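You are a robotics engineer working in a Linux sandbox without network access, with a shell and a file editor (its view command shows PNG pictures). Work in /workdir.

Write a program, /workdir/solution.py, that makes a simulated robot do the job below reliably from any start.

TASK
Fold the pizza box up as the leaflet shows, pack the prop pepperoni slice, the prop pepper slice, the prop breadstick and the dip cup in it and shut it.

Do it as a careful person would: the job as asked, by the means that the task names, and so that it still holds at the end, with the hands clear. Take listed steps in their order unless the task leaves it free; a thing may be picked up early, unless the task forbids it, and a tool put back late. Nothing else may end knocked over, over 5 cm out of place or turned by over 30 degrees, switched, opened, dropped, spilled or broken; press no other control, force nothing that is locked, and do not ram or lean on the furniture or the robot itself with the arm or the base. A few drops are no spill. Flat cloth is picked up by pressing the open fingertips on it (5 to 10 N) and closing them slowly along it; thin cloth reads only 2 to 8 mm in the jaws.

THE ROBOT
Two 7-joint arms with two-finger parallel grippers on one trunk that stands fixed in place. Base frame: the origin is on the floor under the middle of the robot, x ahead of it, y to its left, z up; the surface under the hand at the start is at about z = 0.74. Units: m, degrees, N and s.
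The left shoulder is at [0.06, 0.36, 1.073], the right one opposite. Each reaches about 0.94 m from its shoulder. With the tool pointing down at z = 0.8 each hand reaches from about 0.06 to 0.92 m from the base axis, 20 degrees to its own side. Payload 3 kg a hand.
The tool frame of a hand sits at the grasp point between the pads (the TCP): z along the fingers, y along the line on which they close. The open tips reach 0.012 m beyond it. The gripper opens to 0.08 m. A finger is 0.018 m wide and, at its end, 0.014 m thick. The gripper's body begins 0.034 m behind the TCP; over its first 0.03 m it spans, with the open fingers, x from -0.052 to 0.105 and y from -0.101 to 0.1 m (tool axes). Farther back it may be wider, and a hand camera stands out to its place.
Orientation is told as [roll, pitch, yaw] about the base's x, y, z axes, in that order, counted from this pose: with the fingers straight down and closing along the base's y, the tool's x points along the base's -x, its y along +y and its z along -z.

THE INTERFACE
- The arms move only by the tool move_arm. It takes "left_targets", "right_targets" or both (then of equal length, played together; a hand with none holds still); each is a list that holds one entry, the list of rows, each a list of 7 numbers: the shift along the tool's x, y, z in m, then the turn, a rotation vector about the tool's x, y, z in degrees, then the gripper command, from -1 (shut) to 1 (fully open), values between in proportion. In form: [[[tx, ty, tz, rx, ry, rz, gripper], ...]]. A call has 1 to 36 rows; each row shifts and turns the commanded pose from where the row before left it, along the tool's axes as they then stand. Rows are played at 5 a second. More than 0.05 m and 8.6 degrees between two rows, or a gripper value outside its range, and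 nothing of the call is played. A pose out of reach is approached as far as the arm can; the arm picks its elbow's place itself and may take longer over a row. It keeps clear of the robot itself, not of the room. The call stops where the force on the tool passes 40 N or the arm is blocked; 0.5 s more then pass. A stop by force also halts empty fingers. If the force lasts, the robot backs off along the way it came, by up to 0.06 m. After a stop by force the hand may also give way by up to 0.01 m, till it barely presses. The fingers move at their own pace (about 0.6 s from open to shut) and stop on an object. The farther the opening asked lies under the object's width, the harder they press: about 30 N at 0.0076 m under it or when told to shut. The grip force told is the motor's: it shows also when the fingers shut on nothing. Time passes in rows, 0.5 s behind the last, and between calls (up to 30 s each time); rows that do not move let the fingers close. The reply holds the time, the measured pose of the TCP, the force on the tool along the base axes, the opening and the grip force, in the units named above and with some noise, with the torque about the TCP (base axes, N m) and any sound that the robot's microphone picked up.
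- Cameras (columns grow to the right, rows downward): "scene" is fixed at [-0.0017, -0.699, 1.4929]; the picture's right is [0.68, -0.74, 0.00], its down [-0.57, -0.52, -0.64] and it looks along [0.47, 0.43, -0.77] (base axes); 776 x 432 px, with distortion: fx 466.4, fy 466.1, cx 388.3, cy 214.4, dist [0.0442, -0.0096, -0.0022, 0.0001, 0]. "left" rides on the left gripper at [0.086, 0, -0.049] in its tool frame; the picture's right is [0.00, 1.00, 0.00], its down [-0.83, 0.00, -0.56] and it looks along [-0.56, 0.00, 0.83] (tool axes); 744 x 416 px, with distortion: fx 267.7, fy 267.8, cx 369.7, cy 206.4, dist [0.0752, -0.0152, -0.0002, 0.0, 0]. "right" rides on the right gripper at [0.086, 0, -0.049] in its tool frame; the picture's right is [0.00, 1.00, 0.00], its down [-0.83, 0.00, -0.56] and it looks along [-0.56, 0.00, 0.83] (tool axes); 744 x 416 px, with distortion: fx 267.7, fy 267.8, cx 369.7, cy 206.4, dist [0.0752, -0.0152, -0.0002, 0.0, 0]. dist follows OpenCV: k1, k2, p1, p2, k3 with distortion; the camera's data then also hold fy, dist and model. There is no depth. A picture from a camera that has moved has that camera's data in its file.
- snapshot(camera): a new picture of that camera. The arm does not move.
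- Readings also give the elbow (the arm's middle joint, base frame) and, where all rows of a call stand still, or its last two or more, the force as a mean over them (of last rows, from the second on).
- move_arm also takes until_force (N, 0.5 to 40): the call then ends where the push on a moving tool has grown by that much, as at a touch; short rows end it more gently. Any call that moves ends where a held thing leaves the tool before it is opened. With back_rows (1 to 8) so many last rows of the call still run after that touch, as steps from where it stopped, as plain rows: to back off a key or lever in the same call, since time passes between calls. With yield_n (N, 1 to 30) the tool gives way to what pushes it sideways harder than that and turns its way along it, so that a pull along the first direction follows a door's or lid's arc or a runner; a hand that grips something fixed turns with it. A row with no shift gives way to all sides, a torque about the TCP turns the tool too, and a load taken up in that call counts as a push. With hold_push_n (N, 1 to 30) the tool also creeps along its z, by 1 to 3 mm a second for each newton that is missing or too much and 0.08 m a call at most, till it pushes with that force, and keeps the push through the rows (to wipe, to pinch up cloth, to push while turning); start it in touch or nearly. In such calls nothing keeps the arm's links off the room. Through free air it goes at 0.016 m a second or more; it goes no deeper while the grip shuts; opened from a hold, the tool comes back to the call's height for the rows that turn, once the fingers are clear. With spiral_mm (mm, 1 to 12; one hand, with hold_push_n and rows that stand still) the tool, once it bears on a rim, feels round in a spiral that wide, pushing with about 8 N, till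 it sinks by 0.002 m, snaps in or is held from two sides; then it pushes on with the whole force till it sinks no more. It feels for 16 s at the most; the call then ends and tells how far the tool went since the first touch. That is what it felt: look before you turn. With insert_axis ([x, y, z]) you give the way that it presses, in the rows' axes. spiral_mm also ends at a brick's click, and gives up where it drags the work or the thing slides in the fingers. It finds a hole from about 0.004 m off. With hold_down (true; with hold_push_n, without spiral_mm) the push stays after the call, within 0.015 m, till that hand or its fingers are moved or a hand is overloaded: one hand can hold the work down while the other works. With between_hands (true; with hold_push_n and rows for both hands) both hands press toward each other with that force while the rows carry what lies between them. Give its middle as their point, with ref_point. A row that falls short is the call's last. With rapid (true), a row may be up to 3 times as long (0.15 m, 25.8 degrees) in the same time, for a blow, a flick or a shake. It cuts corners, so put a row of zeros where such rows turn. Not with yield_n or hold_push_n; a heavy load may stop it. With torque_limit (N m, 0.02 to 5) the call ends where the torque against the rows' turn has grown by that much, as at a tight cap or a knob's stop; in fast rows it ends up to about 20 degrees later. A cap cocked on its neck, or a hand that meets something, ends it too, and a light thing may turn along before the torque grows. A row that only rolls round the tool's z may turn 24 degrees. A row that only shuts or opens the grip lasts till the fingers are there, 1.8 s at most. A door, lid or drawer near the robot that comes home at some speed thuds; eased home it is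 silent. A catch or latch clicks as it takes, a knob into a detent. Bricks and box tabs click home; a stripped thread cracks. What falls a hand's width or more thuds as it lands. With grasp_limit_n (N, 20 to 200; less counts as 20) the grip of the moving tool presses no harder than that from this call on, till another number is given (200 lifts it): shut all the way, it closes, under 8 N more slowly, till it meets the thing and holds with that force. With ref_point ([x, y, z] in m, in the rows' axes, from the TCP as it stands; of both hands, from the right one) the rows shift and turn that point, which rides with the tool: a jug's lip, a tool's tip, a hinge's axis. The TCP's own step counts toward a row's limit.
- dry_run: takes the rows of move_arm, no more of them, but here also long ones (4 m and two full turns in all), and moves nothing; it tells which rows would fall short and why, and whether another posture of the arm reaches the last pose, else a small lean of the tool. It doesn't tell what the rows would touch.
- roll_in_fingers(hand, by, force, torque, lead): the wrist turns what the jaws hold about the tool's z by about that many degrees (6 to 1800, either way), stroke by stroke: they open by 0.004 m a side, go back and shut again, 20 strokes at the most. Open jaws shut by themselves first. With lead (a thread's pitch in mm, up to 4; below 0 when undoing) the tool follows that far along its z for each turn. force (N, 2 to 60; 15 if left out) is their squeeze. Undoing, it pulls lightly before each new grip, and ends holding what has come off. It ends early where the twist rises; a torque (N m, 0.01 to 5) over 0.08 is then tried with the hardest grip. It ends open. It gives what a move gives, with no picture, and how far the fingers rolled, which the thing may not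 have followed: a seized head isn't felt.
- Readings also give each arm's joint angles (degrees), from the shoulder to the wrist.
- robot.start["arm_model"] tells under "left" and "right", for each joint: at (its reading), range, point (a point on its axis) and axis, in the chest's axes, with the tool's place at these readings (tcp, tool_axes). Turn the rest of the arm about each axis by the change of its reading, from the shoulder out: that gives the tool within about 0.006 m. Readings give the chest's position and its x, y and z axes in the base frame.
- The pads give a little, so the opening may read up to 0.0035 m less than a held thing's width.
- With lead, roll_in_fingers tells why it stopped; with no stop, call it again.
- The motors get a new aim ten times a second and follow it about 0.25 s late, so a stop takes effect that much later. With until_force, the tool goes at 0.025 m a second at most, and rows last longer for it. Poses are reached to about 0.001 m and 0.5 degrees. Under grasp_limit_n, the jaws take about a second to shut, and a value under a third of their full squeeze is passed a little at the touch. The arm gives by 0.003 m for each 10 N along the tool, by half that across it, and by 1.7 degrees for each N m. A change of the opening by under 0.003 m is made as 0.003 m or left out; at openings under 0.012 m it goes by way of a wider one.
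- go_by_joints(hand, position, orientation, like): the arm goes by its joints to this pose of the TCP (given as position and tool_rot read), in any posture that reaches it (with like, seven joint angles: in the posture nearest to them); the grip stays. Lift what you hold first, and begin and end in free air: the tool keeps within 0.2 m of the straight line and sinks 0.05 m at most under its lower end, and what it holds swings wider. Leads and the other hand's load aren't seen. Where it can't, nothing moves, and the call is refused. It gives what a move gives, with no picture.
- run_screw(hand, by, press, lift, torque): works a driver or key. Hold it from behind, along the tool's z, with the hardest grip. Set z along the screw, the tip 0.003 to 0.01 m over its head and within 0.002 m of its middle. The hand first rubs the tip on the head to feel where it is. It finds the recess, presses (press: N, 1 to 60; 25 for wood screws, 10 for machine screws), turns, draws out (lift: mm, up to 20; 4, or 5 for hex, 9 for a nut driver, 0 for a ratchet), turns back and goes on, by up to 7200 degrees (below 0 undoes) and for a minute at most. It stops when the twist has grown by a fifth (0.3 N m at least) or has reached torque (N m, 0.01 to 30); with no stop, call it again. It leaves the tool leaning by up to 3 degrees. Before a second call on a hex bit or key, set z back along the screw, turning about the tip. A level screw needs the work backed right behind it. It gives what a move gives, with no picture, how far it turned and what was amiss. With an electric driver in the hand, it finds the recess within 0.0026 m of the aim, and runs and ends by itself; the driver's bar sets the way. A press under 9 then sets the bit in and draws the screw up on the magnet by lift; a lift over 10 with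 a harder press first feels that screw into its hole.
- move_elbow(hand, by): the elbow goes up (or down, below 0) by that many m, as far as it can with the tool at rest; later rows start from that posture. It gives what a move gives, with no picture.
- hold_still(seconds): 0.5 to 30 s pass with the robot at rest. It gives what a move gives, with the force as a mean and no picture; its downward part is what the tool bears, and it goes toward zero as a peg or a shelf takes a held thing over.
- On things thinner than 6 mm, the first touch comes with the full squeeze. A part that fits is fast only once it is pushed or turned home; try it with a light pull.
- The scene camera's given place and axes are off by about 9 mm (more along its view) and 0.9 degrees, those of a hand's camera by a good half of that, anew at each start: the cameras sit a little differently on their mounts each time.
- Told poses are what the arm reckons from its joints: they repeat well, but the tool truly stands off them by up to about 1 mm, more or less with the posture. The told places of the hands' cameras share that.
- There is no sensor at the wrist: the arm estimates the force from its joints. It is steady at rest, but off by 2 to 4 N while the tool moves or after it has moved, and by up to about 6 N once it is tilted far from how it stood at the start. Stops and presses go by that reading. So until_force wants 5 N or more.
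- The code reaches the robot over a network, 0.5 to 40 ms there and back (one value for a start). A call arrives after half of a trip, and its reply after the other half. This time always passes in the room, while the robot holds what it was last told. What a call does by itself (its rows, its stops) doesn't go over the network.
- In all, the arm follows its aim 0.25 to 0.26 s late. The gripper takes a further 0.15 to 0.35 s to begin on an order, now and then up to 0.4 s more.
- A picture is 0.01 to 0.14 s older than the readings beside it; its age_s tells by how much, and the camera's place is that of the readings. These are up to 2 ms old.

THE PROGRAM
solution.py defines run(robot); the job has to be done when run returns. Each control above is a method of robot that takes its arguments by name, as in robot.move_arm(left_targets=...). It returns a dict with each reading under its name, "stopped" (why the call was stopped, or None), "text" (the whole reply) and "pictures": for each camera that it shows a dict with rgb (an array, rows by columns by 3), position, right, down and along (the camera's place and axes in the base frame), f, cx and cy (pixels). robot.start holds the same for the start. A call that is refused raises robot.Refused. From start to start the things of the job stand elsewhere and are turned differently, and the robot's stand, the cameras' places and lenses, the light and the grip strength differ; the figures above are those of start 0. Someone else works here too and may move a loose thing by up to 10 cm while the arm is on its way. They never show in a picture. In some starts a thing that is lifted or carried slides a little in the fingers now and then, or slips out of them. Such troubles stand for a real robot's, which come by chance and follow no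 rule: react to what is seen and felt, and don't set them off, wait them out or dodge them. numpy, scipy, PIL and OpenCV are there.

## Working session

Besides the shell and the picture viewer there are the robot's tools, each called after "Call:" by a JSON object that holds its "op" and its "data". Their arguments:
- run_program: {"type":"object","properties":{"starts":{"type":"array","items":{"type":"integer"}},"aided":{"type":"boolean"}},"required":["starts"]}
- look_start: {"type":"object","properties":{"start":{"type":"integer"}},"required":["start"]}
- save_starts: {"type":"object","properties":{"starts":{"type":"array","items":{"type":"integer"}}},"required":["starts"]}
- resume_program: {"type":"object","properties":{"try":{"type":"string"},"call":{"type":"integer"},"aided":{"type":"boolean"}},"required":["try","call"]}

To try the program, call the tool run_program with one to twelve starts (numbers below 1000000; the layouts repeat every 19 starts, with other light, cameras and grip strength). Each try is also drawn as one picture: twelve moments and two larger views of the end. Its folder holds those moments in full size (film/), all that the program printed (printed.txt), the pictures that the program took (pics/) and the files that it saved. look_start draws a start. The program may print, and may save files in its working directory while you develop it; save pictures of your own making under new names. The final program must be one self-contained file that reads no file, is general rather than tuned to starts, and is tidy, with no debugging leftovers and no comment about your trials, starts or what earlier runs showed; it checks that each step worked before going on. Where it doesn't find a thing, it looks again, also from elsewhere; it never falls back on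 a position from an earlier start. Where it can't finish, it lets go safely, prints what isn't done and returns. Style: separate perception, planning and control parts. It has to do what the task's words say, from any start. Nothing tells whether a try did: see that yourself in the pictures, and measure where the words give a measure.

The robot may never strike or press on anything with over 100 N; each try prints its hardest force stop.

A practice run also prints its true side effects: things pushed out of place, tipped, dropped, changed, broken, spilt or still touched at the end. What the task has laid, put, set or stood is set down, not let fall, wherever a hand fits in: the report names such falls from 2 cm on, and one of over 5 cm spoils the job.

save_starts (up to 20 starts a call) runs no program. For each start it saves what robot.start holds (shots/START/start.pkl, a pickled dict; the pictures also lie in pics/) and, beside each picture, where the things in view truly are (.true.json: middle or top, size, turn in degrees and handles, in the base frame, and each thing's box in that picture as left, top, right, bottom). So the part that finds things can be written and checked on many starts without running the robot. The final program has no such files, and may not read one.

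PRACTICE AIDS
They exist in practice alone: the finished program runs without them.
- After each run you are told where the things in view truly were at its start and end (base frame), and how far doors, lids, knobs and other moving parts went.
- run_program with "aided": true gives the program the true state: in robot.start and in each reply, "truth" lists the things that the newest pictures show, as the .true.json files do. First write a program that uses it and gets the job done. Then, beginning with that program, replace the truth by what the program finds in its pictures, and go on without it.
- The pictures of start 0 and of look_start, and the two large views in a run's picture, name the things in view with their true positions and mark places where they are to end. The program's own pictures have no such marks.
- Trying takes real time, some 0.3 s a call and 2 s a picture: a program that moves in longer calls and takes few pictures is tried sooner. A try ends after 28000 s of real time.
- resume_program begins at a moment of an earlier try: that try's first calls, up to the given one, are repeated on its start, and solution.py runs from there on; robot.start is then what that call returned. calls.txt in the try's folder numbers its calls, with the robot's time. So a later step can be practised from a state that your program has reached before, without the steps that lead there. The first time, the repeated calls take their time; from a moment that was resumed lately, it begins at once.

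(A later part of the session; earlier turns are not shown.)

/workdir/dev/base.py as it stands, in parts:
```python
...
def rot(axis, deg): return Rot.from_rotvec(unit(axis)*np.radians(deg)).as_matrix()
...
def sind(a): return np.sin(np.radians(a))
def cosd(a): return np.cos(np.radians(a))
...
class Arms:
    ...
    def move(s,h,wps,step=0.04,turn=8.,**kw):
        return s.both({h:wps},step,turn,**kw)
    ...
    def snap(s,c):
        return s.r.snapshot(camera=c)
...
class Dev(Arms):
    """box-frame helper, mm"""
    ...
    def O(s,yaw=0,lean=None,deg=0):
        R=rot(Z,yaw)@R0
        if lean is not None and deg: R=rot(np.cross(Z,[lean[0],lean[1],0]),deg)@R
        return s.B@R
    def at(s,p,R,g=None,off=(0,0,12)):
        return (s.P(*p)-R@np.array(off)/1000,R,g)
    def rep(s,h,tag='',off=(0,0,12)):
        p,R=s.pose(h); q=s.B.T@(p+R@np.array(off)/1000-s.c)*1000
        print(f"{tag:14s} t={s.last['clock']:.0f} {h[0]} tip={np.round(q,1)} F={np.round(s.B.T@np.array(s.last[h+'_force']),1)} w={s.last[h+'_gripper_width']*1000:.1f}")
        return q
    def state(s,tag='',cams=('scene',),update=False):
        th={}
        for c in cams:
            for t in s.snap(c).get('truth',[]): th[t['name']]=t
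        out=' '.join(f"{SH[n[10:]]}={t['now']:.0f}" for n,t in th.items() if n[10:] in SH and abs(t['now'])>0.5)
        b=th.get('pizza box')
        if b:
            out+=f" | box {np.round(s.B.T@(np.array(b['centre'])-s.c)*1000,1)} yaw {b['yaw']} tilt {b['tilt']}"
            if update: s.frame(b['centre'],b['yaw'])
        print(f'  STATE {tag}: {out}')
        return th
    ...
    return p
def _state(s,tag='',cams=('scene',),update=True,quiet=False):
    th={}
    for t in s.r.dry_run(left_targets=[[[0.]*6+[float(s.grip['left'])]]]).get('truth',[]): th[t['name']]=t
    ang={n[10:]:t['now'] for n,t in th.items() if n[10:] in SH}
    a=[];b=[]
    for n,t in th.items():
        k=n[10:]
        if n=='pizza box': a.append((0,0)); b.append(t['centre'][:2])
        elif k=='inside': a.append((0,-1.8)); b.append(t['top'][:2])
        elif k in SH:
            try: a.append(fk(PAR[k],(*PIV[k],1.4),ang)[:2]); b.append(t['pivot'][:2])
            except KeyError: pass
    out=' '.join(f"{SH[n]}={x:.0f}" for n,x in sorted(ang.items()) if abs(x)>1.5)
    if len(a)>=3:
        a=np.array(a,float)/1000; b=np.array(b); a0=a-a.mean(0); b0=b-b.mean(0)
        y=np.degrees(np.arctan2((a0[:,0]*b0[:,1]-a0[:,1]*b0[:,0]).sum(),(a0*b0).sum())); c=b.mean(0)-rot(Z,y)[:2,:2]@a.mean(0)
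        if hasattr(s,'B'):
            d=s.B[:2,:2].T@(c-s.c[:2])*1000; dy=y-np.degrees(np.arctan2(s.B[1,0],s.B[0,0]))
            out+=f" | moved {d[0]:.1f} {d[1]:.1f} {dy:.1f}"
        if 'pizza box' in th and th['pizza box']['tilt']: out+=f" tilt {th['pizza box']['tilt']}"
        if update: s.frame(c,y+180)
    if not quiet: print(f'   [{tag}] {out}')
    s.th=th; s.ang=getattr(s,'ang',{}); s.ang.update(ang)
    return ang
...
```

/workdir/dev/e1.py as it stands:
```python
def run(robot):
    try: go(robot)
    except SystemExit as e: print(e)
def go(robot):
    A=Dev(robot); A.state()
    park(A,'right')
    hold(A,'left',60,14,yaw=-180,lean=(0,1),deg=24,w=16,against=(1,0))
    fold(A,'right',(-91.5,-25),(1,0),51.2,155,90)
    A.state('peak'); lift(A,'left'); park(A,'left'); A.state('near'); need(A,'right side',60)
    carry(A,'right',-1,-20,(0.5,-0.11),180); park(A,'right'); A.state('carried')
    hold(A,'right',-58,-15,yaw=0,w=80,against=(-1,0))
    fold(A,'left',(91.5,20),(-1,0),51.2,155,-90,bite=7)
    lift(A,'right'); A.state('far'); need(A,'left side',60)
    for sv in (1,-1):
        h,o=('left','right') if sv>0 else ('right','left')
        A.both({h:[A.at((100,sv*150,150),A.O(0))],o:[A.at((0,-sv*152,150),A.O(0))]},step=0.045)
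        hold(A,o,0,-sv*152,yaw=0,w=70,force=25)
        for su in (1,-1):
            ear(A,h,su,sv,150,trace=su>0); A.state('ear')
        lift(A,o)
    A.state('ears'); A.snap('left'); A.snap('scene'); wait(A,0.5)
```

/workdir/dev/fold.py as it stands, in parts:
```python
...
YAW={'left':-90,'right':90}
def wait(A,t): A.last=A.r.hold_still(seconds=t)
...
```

```bash
cd /workdir
tail -8 runs/044_start4/calls.txt
cat >> dev/fold.py <<'E'
def chain(th,ph,r,off=-1.4):
    e=lambda a:np.array([cosd(a),sind(a)]); a=th+ph
    return np.array([96.5,1.4])+51.2*e(th)+6.7*e(th+ph/2)+r*e(a)+off*e(a+90)
def gripwall(A,h,su,v,z=22):
    R=A.O(YAW[h]); g=(su*91.5,v,z)
    A.move(h,[A.at((su*96,v,130),R,-0.1),A.at((su*96,v,z),R),A.at(g,R,-1),(None,None),(None,None),(None,None)],step=0.045); A.rep(h,'grip')
    return g,R
def pitched(A,g,R,a):
    T=rot(X,a); o=np.array([0,-96.5,0])
    return A.at(o+T@(np.array(g)-o),A.B@T@A.B.T@R)
E
cat > dev/e2.py <<'E'
def run(robot):
    A=Dev(robot); A.state(); h='left'; U=0
    A.move(h,[A.at((U,240,150),A.O(-90),-0.5)],step=0.045)
    g,Rg=gripwall(A,'right',-1,-58); A.state('gripped')
    A.move('right',[pitched(A,g,Rg,a) for a in (3,6,9,11)]); A.state('pitched',update=False)
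    def K(v,z,ln):
        R=A.O(-90,(0,1),ln); return A.at((U,v,z),R,-0.5,off=(-9,0,10))
    A.move(h,[K(235,100,25),K(222,26,25),K(187,26,25)]); A.state('under',update=False); A.snap('scene')
    A.move('right',[pitched(A,g,Rg,a) for a in (9,7,5,3,1.5,0)]); A.state('lowered',update=False)
    for th,ln in ((20,25),(27,22),(34,18)):
        p=chain(th,th,47); A.move(h,[K(p[0]-15*sind(ln),p[1]-15*cosd(ln),ln)],step=0.01); A.state(f'{th}',update=False)
    for th,ph,r,ln in ((42,40,30,15),(52,50,28,12),(62,60,26,8),(72,72,25,4),(80,85,25,0)):
        p=chain(th,ph,r); A.move(h,[K(p[0],p[1],ln)],step=0.01); A.state(f'{th},{ph}',update=False)
    wait(A,10); A.state('peak',update=False); A.snap('scene')
    A.move(h,[K(95,92,0),K(140,110,0),K(160,150,0)],step=0.02); A.state('rest',update=False); A.snap('scene'); wait(A,0.5)
E
python3 - <<'E'
s=open('/workdir/dev/base.py').read()
s=s.replace('''    for t in s.r.dry_run(left_targets=[[[0.]*6+[float(s.grip['left'])]]]).get('truth',[]): th[t['name']]=t
''','''    for c in cams:
        for t in s.snap(c).get('truth',[]): th[t['name']]=t
''').replace("def _state(s,tag='',cams=('scene',)","def _state(s,tag='',cams=('scene','left')")
open('/workdir/dev/base.py','w').write(s)
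E
cat dev/base.py dev/fold.py dev/e2.py > solution.py
```

```text
86 215.7 s hold_still
87 218.7 s move_arm
88 218.7 s dry_run
89 220.2 s move_arm
90 220.2 s dry_run
91 220.2 s snapshot
92 220.3 s snapshot
93 221.3 s hold_still
```

```bash
cd /workdir && wc -l dev/*.py
```

```text
  129 dev/base.py
   21 dev/e1.py
   15 dev/e2.py
   20 dev/e_sides.py
  104 dev/fold.py
   16 dev/geo.py
   16 dev/lay.py
   20 dev/mos.py
   25 dev/tab.py
   14 dev/tools.py
  380 total
```

```bash
cd /workdir && cat dev/base.py dev/fold.py
```

```text
import numpy as np, cv2, pickle, json
from scipy.spatial.transform import Rotation as Rot
np.set_printoptions(precision=4, suppress=True, linewidth=200)
R0 = np.diag([-1., 1., -1.])
def rpy2R(a): return Rot.from_euler('xyz', a, degrees=True).as_matrix() @ R0
def R2rpy(R): return Rot.from_matrix(R @ R0.T).as_euler('xyz', degrees=True)
def unit(v): v=np.asarray(v,float); return v/np.linalg.norm(v)
def rot(axis, deg): return Rot.from_rotvec(unit(axis)*np.radians(deg)).as_matrix()
X,Y,Z=np.eye(3)
def sind(a): return np.sin(np.radians(a))
def cosd(a): return np.cos(np.radians(a))
def hyaw(h,R):
    M=R@R0.T; a=np.degrees(np.arctan2(M[1,0]-M[0,1],M[0,0]+M[1,1])); m=-70 if h=='left' else 70
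    return (a-m+180)%360-180+m
class Arms:
    def __init__(s, robot):
        s.r=robot; s.last=robot.start; s.grip={}
        s.cmd={}; s.verbose=True
        if 'left_position' not in s.last: s.last=robot.hold_still(seconds=0.5)
        for h in ('left','right'):
            s.cmd[h]=s.pose(h); w=s.last[h+'_gripper_width']; s.grip[h]=-1 if w<0.005 else min(1,w/0.04-1)
    def pose(s,h): return np.array(s.last[h+'_position']), rpy2R(s.last[h+'_tool_rot'])
    def rows(s,h,wps,step=0.04,turn=8.):
        p,R=s.cmd[h]; g=s.grip[h]; out=[]
        wps=list(wps)
        while wps:
            wp=wps.pop(0)
            if wp[1] is not None:
                a,b=hyaw(h,R),hyaw(h,wp[1])
                if abs(a-b)>120:
                    wps.insert(0,wp); wp=(None if wp[0] is None else (p+wp[0])/2,rot(Z,(a+b)/2)@R0,*wp[2:])
            q,Q=wp[0],wp[1]; g=wp[2] if len(wp)>2 and wp[2] is not None else g
            q=p if q is None else np.asarray(q,float); Q=R if Q is None else Q
            rv=Rot.from_matrix(R.T@Q).as_rotvec()
            n=max(1,int(np.ceil(max(np.linalg.norm(q-p)/step,np.degrees(np.linalg.norm(rv))/turn)-1e-9)))
            d=(q-p)/n; dR=Rot.from_rotvec(rv/n).as_matrix()
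            for i in range(n):
                out.append([*(R.T@d),*np.degrees(rv/n),g]); R=R@dR
            p,R=q,Q
        return [[float(x) for x in r] for r in out],(p,R),g
    def extra(s):
        return ' | '.join(l for l in s.last['text'].split('\n') if l.strip() and not l.startswith(('left_','right_','clock','chest','right joints','left joints','stops so far')))
    def move(s,h,wps,step=0.04,turn=8.,**kw):
        return s.both({h:wps},step,turn,**kw)
    def both(s,plan,step=0.04,turn=8.,**kw):
        P={h:s.rows(h,w,step,turn) for h,w in plan.items()}
        n=max(len(p[0]) for p in P.values())
        for h,p in P.items(): p[0].extend([[0.]*6+[float(p[2])]]*(n-len(p[0])))
        reset=False
        for i in range(0,n,36):
            s.last=s.r.move_arm(**{h+'_targets':[p[0][i:i+36]] for h,p in P.items()},**kw)
            if s.extra() and "until_force" not in kw: print('   !!',list(P),s.extra()[:230])
            reset=bool(s.last['stopped']) or 'commanded pose is now' in s.last['text']
            if reset: break
        if s.last['stopped']:
            for h in ('left','right'): s.cmd[h]=s.pose(h)
        for h,p in P.items():
            s.grip[h]=p[2]
            s.cmd[h]=s.pose(h) if reset or 'hold_push_n' in kw else p[1]
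        return s.last
    def snap(s,c):
        return s.r.snapshot(camera=c)
def lookR(cam_pos, target, up):
    a=unit(np.asarray(target,float)-cam_pos); d=-(np.asarray(up,float)); d=unit(d-a*(d@a)); r=np.cross(d,a)
    C=np.c_[r,d,a]
    T=np.c_[[0,1,0],unit([-0.8265,0,-0.563]),unit([-0.563,0,0.8265])]
    R=C@T.T
    return np.asarray(cam_pos)-R@np.array([0.086,0,-0.049]),R
SH={'left side':'FarS','right side':'NearS','left front ear':'FarFE','right front ear':'NearFE','left back ear':'FarBE','right back ear':'NearBE','front wall':'Front','wall top':'Top','inner wall':'Inner','back wall':'Back','lid':'Lid','left lid wing':'FarW','right lid wing':'NearW','lid flap':'Flap'}
class Dev(Arms):
    """box-frame helper, mm"""
    def frame(s,c,yaw): s.c=np.array([c[0],c[1],0.74]); s.B=rot(Z,yaw-180)
    def P(s,u,v,z): return s.c+s.B@np.array([u,v,z])/1000
    def O(s,yaw=0,lean=None,deg=0):
        R=rot(Z,yaw)@R0
        if lean is not None and deg: R=rot(np.cross(Z,[lean[0],lean[1],0]),deg)@R
        return s.B@R
    def at(s,p,R,g=None,off=(0,0,12)):
        return (s.P(*p)-R@np.array(off)/1000,R,g)
    def rep(s,h,tag='',off=(0,0,12)):
        p,R=s.pose(h); q=s.B.T@(p+R@np.array(off)/1000-s.c)*1000
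        print(f"{tag:14s} t={s.last['clock']:.0f} {h[0]} tip={np.round(q,1)} F={np.round(s.B.T@np.array(s.last[h+'_force']),1)} w={s.last[h+'_gripper_width']*1000:.1f}")
        return q
    def state(s,tag='',cams=('scene',),update=False):
        th={}
        for c in cams:
            for t in s.snap(c).get('truth',[]): th[t['name']]=t
        out=' '.join(f"{SH[n[10:]]}={t['now']:.0f}" for n,t in th.items() if n[10:] in SH and abs(t['now'])>0.5)
        b=th.get('pizza box')
        if b:
            out+=f" | box {np.round(s.B.T@(np.array(b['centre'])-s.c)*1000,1)} yaw {b['yaw']} tilt {b['tilt']}"
            if update: s.frame(b['centre'],b['yaw'])
        print(f'  STATE {tag}: {out}')
        return th
PIV={'':(0,0),'back wall':(0,-96.5),'front wall':(0,96.5),'left side':(91.5,0),'right side':(-91.5,0),'lid':(0,-147.5),'wall top':(0,147.7),'inner wall':(0,154.4),
 'left back ear':(117.7,-93.2),'right back ear':(-117.7,-93.2),'left front ear':(117.7,93.2),'right front ear':(-117.7,93.2),'left lid wing':(86.9,-239.5),'right lid wing':(-86.9,-239.5),'lid flap':(0,-330)}
PAR={'back wall':'','front wall':'','left side':'','right side':'','lid':'back wall','wall top':'front wall','inner wall':'wall top','left back ear':'left side','left front ear':'left side','right back ear':'right side','right front ear':'right side','left lid wing':'lid','right lid wing':'lid','lid flap':'lid'}
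OUT={'back wall':-Y,'front wall':Y,'left side':X,'right side':-X,'lid':-Y,'wall top':Y,'inner wall':Y,'left back ear':-Y,'left front ear':Y,'right back ear':-Y,'right front ear':Y,'left lid wing':X,'right lid wing':-X,'lid flap':-Y}
def fk(n,p,ang):
    p=np.array(p,float)
    while n:
        o=np.array([*PIV[n],1.4]); p=o+rot(np.cross(OUT[n],Z),ang[n])@(p-o); n=PAR[n]
    return p
def _state(s,tag='',cams=('scene','left'),update=True,quiet=False):
    th={}
    for c in cams:
        for t in s.snap(c).get('truth',[]): th[t['name']]=t
    ang={n[10:]:t['now'] for n,t in th.items() if n[10:] in SH}
    a=[];b=[]
    for n,t in th.items():
        k=n[10:]
        if n=='pizza box': a.append((0,0)); b.append(t['centre'][:2])
        elif k=='inside': a.append((0,-1.8)); b.append(t['top'][:2])
        elif k in SH:
            try: a.append(fk(PAR[k],(*PIV[k],1.4),ang)[:2]); b.append(t['pivot'][:2])
            except KeyError: pass
    out=' '.join(f"{SH[n]}={x:.0f}" for n,x in sorted(ang.items()) if abs(x)>1.5)
    if len(a)>=3:
        a=np.array(a,float)/1000; b=np.array(b); a0=a-a.mean(0); b0=b-b.mean(0)
        y=np.degrees(np.arctan2((a0[:,0]*b0[:,1]-a0[:,1]*b0[:,0]).sum(),(a0*b0).sum())); c=b.mean(0)-rot(Z,y)[:2,:2]@a.mean(0)
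        if hasattr(s,'B'):
            d=s.B[:2,:2].T@(c-s.c[:2])*1000; dy=y-np.degrees(np.arctan2(s.B[1,0],s.B[0,0]))
            out+=f" | moved {d[0]:.1f} {d[1]:.1f} {dy:.1f}"
        if 'pizza box' in th and th['pizza box']['tilt']: out+=f" tilt {th['pizza box']['tilt']}"
        if update: s.frame(c,y+180)
    if not quiet: print(f'   [{tag}] {out}')
    s.th=th; s.ang=getattr(s,'ang',{}); s.ang.update(ang)
    return ang
Dev.state=_state
FT=14.5; CT=2.8
YAW={'left':-90,'right':90}
def wait(A,t): A.last=A.r.hold_still(seconds=t)
def sync(A,h): A.cmd[h]=A.pose(h)
def park(A,h,z=170):
    p,R=A.cmd[h]; up=p.copy(); up[2]=max(p[2],0.74+0.13)
    A.move(h,[(up,R),A.at((-40,270 if h=='left' else -400,z),A.O(YAW[h]))],step=0.045)
def hold(A,h,u,v,yaw=None,lean=None,deg=0,w=0,force=27,hi=130,against=(0,0)):
    R=A.O(YAW[h] if yaw is None else yaw,lean,deg); Rb=A.B.T@R; z=CT+abs(Rb[2,1])*(FT+w/2)+abs(Rb[2,0])*6
    A.move(h,[A.at((u,v,hi),R,w/40-1),A.at((u,v,z+10),R)],step=0.045); sync(A,h)
    d=np.array([0.06,0.36 if h=='left' else -0.36,0])-A.P(u,v,0)*[1,1,0]; d=A.B.T@unit(d)*0.3-Z
    p=np.array([u,v,z]); dep=min(10,force*0.45)
    A.move(h,[A.at(p+Z*3,R),A.at(p,R),A.at(p+d*dep,R),(None,None)],step=0.004)
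    dep+=np.clip((force-A.last[h+'_force'][2])*0.5,-3,7)
    A.move(h,[A.at(p+d*dep,R),A.at(p+d*dep-np.array([*against,0])*2.5,R)],step=0.0013); A.rep(h,'hold')
def need(A,n,lo):
    if A.ang.get(n,0)<lo: raise SystemExit(f'FAILED {n}')
def pry(A,h,hp,n,L,yaw,bite=5.5,lean=2.3,trace=False):
    n=np.array([n[0],n[1],0.]); hp=np.array([hp[0],hp[1],0.])
    R=A.O(yaw,-n,lean); sg=-np.sign((A.B.T@R[:,1])@n); off=np.array((0,sg*40,12))
    K=lambda s,z:A.at(hp+n*s+Z*z,R,1,off=off)
    def q():
        p,Q=A.pose(h); d=A.B.T@(p+Q@off/1000-A.c)*1000-hp; return d@n,d[2]
    A.move(h,[K(-L-8,130),K(-L-8,20),K(-L-8,8)],step=0.045); sync(A,h)
    A.move(h,[K(-L-6,3),K(-L-6,1),K(-L-6,-1.2)]); zt=q()[1]; z0=zt-0.2
    A.move(h,[K(-L+b,z0) for b in (-6,-4,-2,-1,0,1,2,3)]); e,z1=q()
    s0=e+L-0.2
    for top,lap,b,dwell in ((32,0,bite,4),(50,5,bite-2,2)):
        if lap: w=[K(s0-L-5,15),K(s0-L-5,6),K(s0-L-4,z0+1.2)]+[K(s0-L+x,z0+0.8) for x in np.arange(-1,b+.1,0.9)]
        else: w=[K(s0-L+x,z0) for x in np.linspace(3-s0,b,5)[1:]]
        for th in [2,5]+list(np.linspace(10,top,int((top-10)/7)+1)): w.append(K(s0-(L-b)*cosd(th),max(z0+.8,zt+(L-b)*sind(th)-lap*min(1,th/20))))
        A.move(h,w); wait(A,dwell); s,z=q()
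        if trace: print(f'   pry zt {zt:.1f} z1 {z1:.1f} edge {s0:.1f} r {np.hypot(s-s0,z-zt):.1f} F',np.round(A.B.T@np.array(A.last[h+'_force']),1)); A.state('top',update=False)
        A.move(h,[K(s0-(L+4)*cosd(top),(L+4)*sind(top)),K(-L-8,(L+4)*sind(top))])
        if trace: A.state('pried',update=False)
    return s0
def bend(A,h,hp,n,L,peak,yaw,dwell=10,lap=11,lean=8,lean_end=12,trace=False):
    n=np.array([n[0],n[1],0.]); hp=np.array([hp[0],hp[1],0.]); r=L-13
    def K(s,z,ln=lean):
        R=A.O(yaw,-n,ln); sg=np.sign((A.B.T@R[:,1])@n)
        return A.at(hp+n*s+Z*z,R,-1,off=(0,sg*FT,12))
    def face(th,rad): return (-rad*cosd(th)-1.4*sind(th),1.4+rad*sind(th)-1.4*cosd(th))
    d=lap*np.tan(np.radians(lean))
    w=[K(-L-12,45),(None,None),K(-L-10,22),K(-L-8,13),K(-L-6,9),K(-L-2,8)]
    for th in np.linspace(20,76,8):
        s,z=face(th,L); w.append(K(s+d,z-lap))
    ths=np.linspace(90,peak,6)
    for i,th in enumerate(ths): w.append(K(*face(th,r),lean+(lean_end-lean)*i/5))
    A.move(h,w); wait(A,dwell)
    if trace: A.rep(h,'peak'); A.state('peak',update=False)
    A.move(h,[K(*face(th,r),lean_end) for th in ths[-2::-2]]+[K(-L*0.4,r),K(-L*0.5,r+10),K(-L*0.5,130)],step=0.045)
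def fold(A,h,hp,n,L,peak,yaw,trace=False,bite=5.5,**kw):
    s0=pry(A,h,hp,n,L,yaw,bite=bite,trace=trace)
    bend(A,h,np.array(hp)+np.array(n)*s0,n,L,peak,yaw,trace=trace,**kw)
def ear(A,h,su,sv,peak,z=11,r=46,dwell=10,trace=False):
    def C(psi,gap=0,dz=0):
        H=np.array([su*(91.5+1.5),sv*93.2,0])
        e=np.array([-su*sind(psi),sv*cosd(psi),0]); n=np.array([su*cosd(psi),sv*sind(psi),0])
        corner=np.array([su*9*np.clip(cosd(psi)*4,-1,1),sv*FT*min(1,sind(psi)*4),0])
        return A.at(H+e*r+n*(1.4+gap)+corner+Z*(z+dz),A.O(0,n,np.interp(psi,[0,60,90,120],[12,14,14,6])),-1)
    A.move(h,[C(0,18,110),C(0,18,15),C(0,18)],step=0.045); sync(A,h)
    for a0,a1 in ((0,50),(50,100),(100,peak)):
        A.move(h,[C(a) for a in np.linspace(a0,a1,7)])
        if trace: A.state(f'{a1}',update=False)
    wait(A,dwell)
    if trace: A.rep(h,'peak'); A.state('peak',update=False)
    A.move(h,[C(a) for a in np.linspace(peak,80,8)[1:]]+[C(80,6),C(80,6),C(80,6,110)],step=0.045)
def lift(A,h,z=130):
    p,R=A.cmd[h]; q=p.copy(); q[2]=max(p[2],0.74+z/1000); m=A.pose(h)[0]+Z*0.004
    A.move(h,[(m,R),(q,R)],step=0.045)
def carry(A,h,su,v,c,yaw,side=82):
    R=A.O(YAW[h]); g=(su*(91.5+2),v,26)
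    A.move(h,[A.at((su*97,v,130),R,0),A.at((su*97,v,26),R),A.at(g,R,-1),(None,None),(None,None),(None,None)],step=0.045); A.rep(h,'grip')
    A.frame(c,yaw); R=A.O(YAW[h])
    A.move(h,[A.at(g,R)],step=0.02,turn=3)
    A.move(h,[(None,None,-0.2),(None,None),(None,None),A.at((g[0],v,130),R)],step=0.045)
import re,time
def dry(A,plan):
    n=max(len(w) for w in plan.values()); kw={}
    for h,w in plan.items():
        p,R=A.cmd[h]; rows=[]
        for wp in list(w)+[None]*(n-len(w)):
            q,Q=(p,R) if wp is None else wp[:2]
            g=1 if wp is None or len(wp)<3 or wp[2] is None else wp[2]
            rows.append([float(x) for x in (*(R.T@(q-p)),*np.degrees(Rot.from_matrix(R.T@Q).as_rotvec()),g)]); p,R=q,Q
        kw[h+'_targets']=[rows]
    return A.r.dry_run(**kw)
def pushpath(A,hp,n,L,yaw,peak=143):
    n=np.array([n[0],n[1],0.]); hp=np.array([hp[0],hp[1],0.])
    def K(s,z,ln,pad):
        R=A.O(yaw,-n,ln); sg=np.sign((A.B.T@R[:,1])@n)
        return A.at(hp+n*s+Z*z,R,1 if pad else -1,off=(0,-sg*40 if pad else sg*FT,12))
    r=L-13
    return [K(-L-8,130,2.3,1),K(-L+6,0,2.3,1),K(-(L-6)*cosd(50),35,2.3,1),K(-L,7,8,0),K(0,r,8,0),K(-r*cosd(peak),r*sind(peak),20,0)]
def chain(th,ph,r,off=-1.4):
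    e=lambda a:np.array([cosd(a),sind(a)]); a=th+ph
    return np.array([96.5,1.4])+51.2*e(th)+6.7*e(th+ph/2)+r*e(a)+off*e(a+90)
def gripwall(A,h,su,v,z=22):
    R=A.O(YAW[h]); g=(su*91.5,v,z)
    A.move(h,[A.at((su*96,v,130),R,-0.1),A.at((su*96,v,z),R),A.at(g,R,-1),(None,None),(None,None),(None,None)],step=0.045); A.rep(h,'grip')
    return g,R
def pitched(A,g,R,a):
    T=rot(X,a); o=np.array([0,-96.5,0])
    return A.at(o+T@(np.array(g)-o),A.B@T@A.B.T@R)
```

```bash
cd /workdir && cat dev/e1.py dev/e2.py
```

```text
def run(robot):
    try: go(robot)
    except SystemExit as e: print(e)
def go(robot):
    A=Dev(robot); A.state()
    park(A,'right')
    hold(A,'left',60,14,yaw=-180,lean=(0,1),deg=24,w=16,against=(1,0))
    fold(A,'right',(-91.5,-25),(1,0),51.2,155,90)
    A.state('peak'); lift(A,'left'); park(A,'left'); A.state('near'); need(A,'right side',60)
    carry(A,'right',-1,-20,(0.5,-0.11),180); park(A,'right'); A.state('carried')
    hold(A,'right',-58,-15,yaw=0,w=80,against=(-1,0))
    fold(A,'left',(91.5,20),(-1,0),51.2,155,-90,bite=7)
    lift(A,'right'); A.state('far'); need(A,'left side',60)
    for sv in (1,-1):
        h,o=('left','right') if sv>0 else ('right','left')
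        A.both({h:[A.at((100,sv*150,150),A.O(0))],o:[A.at((0,-sv*152,150),A.O(0))]},step=0.045)
        hold(A,o,0,-sv*152,yaw=0,w=70,force=25)
        for su in (1,-1):
            ear(A,h,su,sv,150,trace=su>0); A.state('ear')
        lift(A,o)
    A.state('ears'); A.snap('left'); A.snap('scene'); wait(A,0.5)
def run(robot):
    A=Dev(robot); A.state(); h='left'; U=0
    A.move(h,[A.at((U,240,150),A.O(-90),-0.5)],step=0.045)
    g,Rg=gripwall(A,'right',-1,-58); A.state('gripped')
    A.move('right',[pitched(A,g,Rg,a) for a in (3,6,9,11)]); A.state('pitched',update=False)
    def K(v,z,ln):
        R=A.O(-90,(0,1),ln); return A.at((U,v,z),R,-0.5,off=(-9,0,10))
    A.move(h,[K(235,100,25),K(222,26,25),K(187,26,25)]); A.state('under',update=False); A.snap('scene')
    A.move('right',[pitched(A,g,Rg,a) for a in (9,7,5,3,1.5,0)]); A.state('lowered',update=False)
    for th,ln in ((20,25),(27,22),(34,18)):
        p=chain(th,th,47); A.move(h,[K(p[0]-15*sind(ln),p[1]-15*cosd(ln),ln)],step=0.01); A.state(f'{th}',update=False)
    for th,ph,r,ln in ((42,40,30,15),(52,50,28,12),(62,60,26,8),(72,72,25,4),(80,85,25,0)):
        p=chain(th,ph,r); A.move(h,[K(p[0],p[1],ln)],step=0.01); A.state(f'{th},{ph}',update=False)
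    wait(A,10); A.state('peak',update=False); A.snap('scene')
    A.move(h,[K(95,92,0),K(140,110,0),K(160,150,0)],step=0.02); A.state('rest',update=False); A.snap('scene'); wait(A,0.5)
```

Call:
{"op": "resume_program", "data": {"try": "044_start4", "call": 93, "aided": true}}

```text
start 4: the program ran to its end; ended at 257 s after 49 calls; force stops 0; side effects: pizza right side is still touched; picture: runs/045_start4/film.png
truly, at the start (base frame, m): pizza box middle [0.577, -0.093, 0.741], turned 178.0 degrees; prop pepperoni slice middle [0.571, 0.389, 0.751], turned 32.0 degrees; pizza box inside top [0.577, -0.095, 0.743], turned 178.0 degrees; prop pepper slice middle [0.692, 0.187, 0.751], turned -151.0 degrees; prop breadstick middle [0.502, 0.203, 0.751], turned -101.0 degrees; dip cup middle [0.365, 0.243, 0.753], turned 131.0 degrees; pizza box right side middle [0.46, -0.09, 0.741], turned to 0.0 degrees (shut 90.0, open 0.0); pizza box right back ear middle [0.457, -0.211, 0.741], turned to 0.0 degrees (shut 90.0, open 0.0); pizza box back wall middle [0.574, -0.215, 0.741], turned to -0.0 degrees (shut 90.0, open 0.0); pizza box right front ear middle [0.463, 0.033, 0.741], turned to -0.0 degrees (shut 90.0, open 0.0); pizza box front wall middle [0.58, 0.029, 0.741], turned to -0.0 degrees (shut 90.0, open 0.0); pizza box right lid wing middle [0.463, -0.333, 0.741], turned to 0.0 degrees (shut 90.0, open 0.0); pizza box left side middle [0.694, -0.096, 0.741], turned to 0.0 degrees (shut 90.0, open 0.0); pizza box lid middle [0.57, -0.332, 0.741], turned to 0.0 degrees (shut 90.0, open 0.0); pizza box left back ear middle [0.691, -0.218, 0.741], turned to 0.0 degrees (shut 90.0, open 0.0); pizza box wall top middle [0.581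, 0.058, 0.741], turned to -0.0 degrees (shut 90.0, open 0.0)
truly, at the end (base frame, m): pizza box middle [0.498, -0.111, 0.742], turned -179.0 degrees; pizza box inside top [0.498, -0.112, 0.743], turned -179.0 degrees; prop pepper slice middle [0.692, 0.187, 0.751], turned -151.0 degrees; prop breadstick middle [0.502, 0.203, 0.751], turned -101.0 degrees; dip cup middle [0.365, 0.243, 0.753], turned 131.0 degrees; pizza box right back ear middle [0.436, -0.206, 0.768], turned to 87.8 degrees (shut 90.0, open 0.0); pizza box right side middle [0.407, -0.112, 0.768], turned to 89.6 degrees (shut 90.0, open 0.0); pizza box inner wall middle [0.497, 0.03, 0.811], turned to 1.4 degrees (shut 90.0, open 0.0); pizza box back wall middle [0.5, -0.233, 0.742], turned to 0.0 degrees (shut 90.0, open 0.0); pizza box wall top middle [0.497, 0.019, 0.785], turned to 14.1 degrees (shut 90.0, open 0.0); pizza box front wall middle [0.497, 0.002, 0.762], turned to 51.9 degrees (shut 90.0, open 0.0); pizza box right front ear middle [0.435, -0.017, 0.768], turned to 87.9 degrees (shut 90.0, open 0.0); pizza box left back ear middle [0.567, -0.203, 0.771], turned to 89.4 degrees (shut 90.0, open 0.0); pizza box left front ear middle [0.564, -0.016, 0.771], turned to 88.4 degrees (shut 90.0, open 0.0); pizza box right lid wing middle [0.394, -0.355, 0.742], turned to 0.1 degrees (shut 90.0, open 0.0); pizza box left side middle [0.594, -0.11, 0.767], turned to 81.1 degrees (shut 90.0, open 0.0)
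truly, parts that move: pizza box right side turns from 90 (shut) to 0 (open) degrees: 0 at the start, 0 to 145.3 on the way, 89.6 at the end; pizza box right back ear turns from 90 (shut) to 0 (open) degrees: 0 at the start, -25.2 to 148.6 on the way, 87.8 at the end; pizza box back wall turns from 90 (shut) to 0 (open) degrees: -0 at the start, -0.9 to 8.9 on the way, 0 at the end; pizza box right front ear turns from 90 (shut) to 0 (open) degrees: -0 at the start, -25.3 to 147.9 on the way, 87.9 at the end; pizza box front wall turns from 90 (shut) to 0 (open) degrees: -0 at the start, -0 to 91.5 on the way, 51.9 at the end; pizza box right lid wing turns from 90 (shut) to 0 (open) degrees: 0 at the start, 0 to 0.1 on the way, 0.1 at the end; pizza box left side turns from 90 (shut) to 0 (open) degrees: 0 at the start, 0 to 143.8 on the way, 81.1 at the end; pizza box lid turns from 90 (shut) to 0 (open) degrees: 0 at the start, -0.2 to 0.2 on the way, 0.1 at the end
   [] FarBE=90 FarFE=88 NearBE=88 NearFE=88 NearS=82
grip           t=230 r tip=[-91.5 -59.3  22.3] F=[-1.5 -1.8  0.2] w=2.6
   [gripped] FarBE=90 FarS=81 NearBE=88 NearFE=88 NearS=90 | moved 0.1 -0.6 0.2
   [pitched] Back=9 FarBE=90 FarFE=88 FarS=81 NearBE=88 NearFE=88 NearS=90 | moved -0.6 -4.8 -0.1 tilt 11
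   [under] Back=9 FarBE=90 FarFE=88 NearBE=88 NearFE=88 NearS=90 | moved -0.3 -4.3 0.2 tilt 11
   [lowered] Front=14 Inner=6 FarBE=90 FarFE=88 NearBE=88 NearFE=88 NearS=90 Top=7 | moved -0.0 -1.2 -0.3 tilt 1
   [20] Front=20 Inner=8 FarBE=90 FarFE=88 NearBE=88 NearFE=88 NearS=90 Top=9 | moved 0.2 -1.4 -0.5 tilt 1
   [27] Front=30 Inner=8 FarBE=90 FarFE=88 NearBE=88 NearFE=88 NearS=90 Top=10 | moved 0.2 -1.5 -0.5
   [34] Front=41 Inner=9 FarBE=90 FarFE=88 NearBE=88 NearFE=88 NearS=90 Top=10 | moved 0.7 -1.5 -0.6
   [42,40] Front=53 Inner=7 FarBE=90 FarFE=88 FarS=81 NearBE=88 NearFE=88 NearS=90 Top=8 | moved 0.5 -1.1 -0.4
   [52,50] Front=65 Inner=6 FarBE=90 FarFE=88 FarS=81 NearBE=88 NearFE=88 NearS=90 Top=7 | moved 0.2 -1.2 -0.4
   [62,60] Front=79 Inner=4 FarBE=90 FarFE=88 FarS=81 NearBE=88 NearFE=89 NearS=90 Top=5 | moved 0.4 -1.4 -0.4
   [72,72] Front=90 Inner=4 FarBE=90 FarFE=91 FarS=81 NearBE=88 NearFE=90 NearS=90 Top=5 | moved 0.7 -2.8 -0.8
   [80,85] Front=92 Inner=7 FarBE=89 FarFE=98 FarS=81 NearBE=88 NearFE=117 NearS=89 Top=25 | moved 2.9 -7.9 -2.5
   [peak] Front=92 Inner=7 FarBE=89 FarFE=98 FarS=81 NearBE=88 NearFE=117 NearS=90 Top=29 | moved 2.9 -7.8 -2.5
   [rest] Front=52 FarBE=89 FarFE=88 FarS=81 NearBE=88 NearFE=88 NearS=90 Top=14 | moved 0.1 -0.5 -0.0
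```

```bash
cd /workdir && ls runs/045_start4/pics | tail -12; ls runs/045_start4/film; cat runs/045_start4/calls.txt | tail -50 | cut -c1-150
```

```text
161_scene.json
161_scene.png
162_left.json
162_left.png
163_scene.json
163_scene.png
165_scene.json
165_scene.png
166_left.json
166_left.png
167_scene.json
167_scene.png
00_0s.png
01_27s.png
02_57s.png
03_83s.png
04_113s.png
05_152s.png
06_203s.png
07_231s.png
08_236s.png
09_240s.png
10_254s.png
11_257s.png
93 221.3 s hold_still
94 221.4 s snapshot
95 221.4 s snapshot
96 224.4 s move_arm
97 229.5 s move_arm
98 229.5 s snapshot
99 229.6 s snapshot
100 231.1 s move_arm
101 231.1 s snapshot
102 231.2 s snapshot
103 233.1 s move_arm
104 233.1 s snapshot
105 233.2 s snapshot
106 233.2 s snapshot
107 235.0 s move_arm
108 235.0 s snapshot
109 235.1 s snapshot
110 236.0 s move_arm
111 236.1 s snapshot
112 236.1 s snapshot
113 237.1 s move_arm
114 237.1 s snapshot
115 237.2 s snapshot
116 238.1 s move_arm
117 238.1 s snapshot
118 238.2 s snapshot
119 239.1 s move_arm
120 239.2 s snapshot
121 239.2 s snapshot
122 240.2 s move_arm
123 240.2 s snapshot
124 240.2 s snapshot
125 241.2 s move_arm
126 241.2 s snapshot
127 241.3 s snapshot
128 242.2 s move_arm
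129 242.3 s snapshot
130 242.3 s snapshot
131 243.3 s move_arm
132 243.3 s snapshot
133 243.4 s snapshot
134 253.9 s hold_still
135 254.0 s snapshot
136 254.0 s snapshot
137 254.1 s snapshot
138 256.2 s move_arm
139 256.3 s snapshot
140 256.3 s snapshot
141 256.4 s snapshot
142 257.4 s hold_still
```

```bash
cd /workdir && python3 -c "
import cv2,numpy as np
a=cv2.imread('runs/045_start4/pics/163_scene.png');b=cv2.imread('runs/045_start4/pics/167_scene.png');c=cv2.imread('runs/045_start4/pics/162_left.png');d=cv2.imread('runs/045_start4/pics/166_left.png')
f=lambda x:cv2.resize(x[60:300,230:600],(744,480),interpolation=cv2.INTER_CUBIC)
cv2.imwrite('v/a.png',np.vstack([np.hstack([f(a),f(b)]),np.hstack([c,d])]))"
```

```text
(no output)
```

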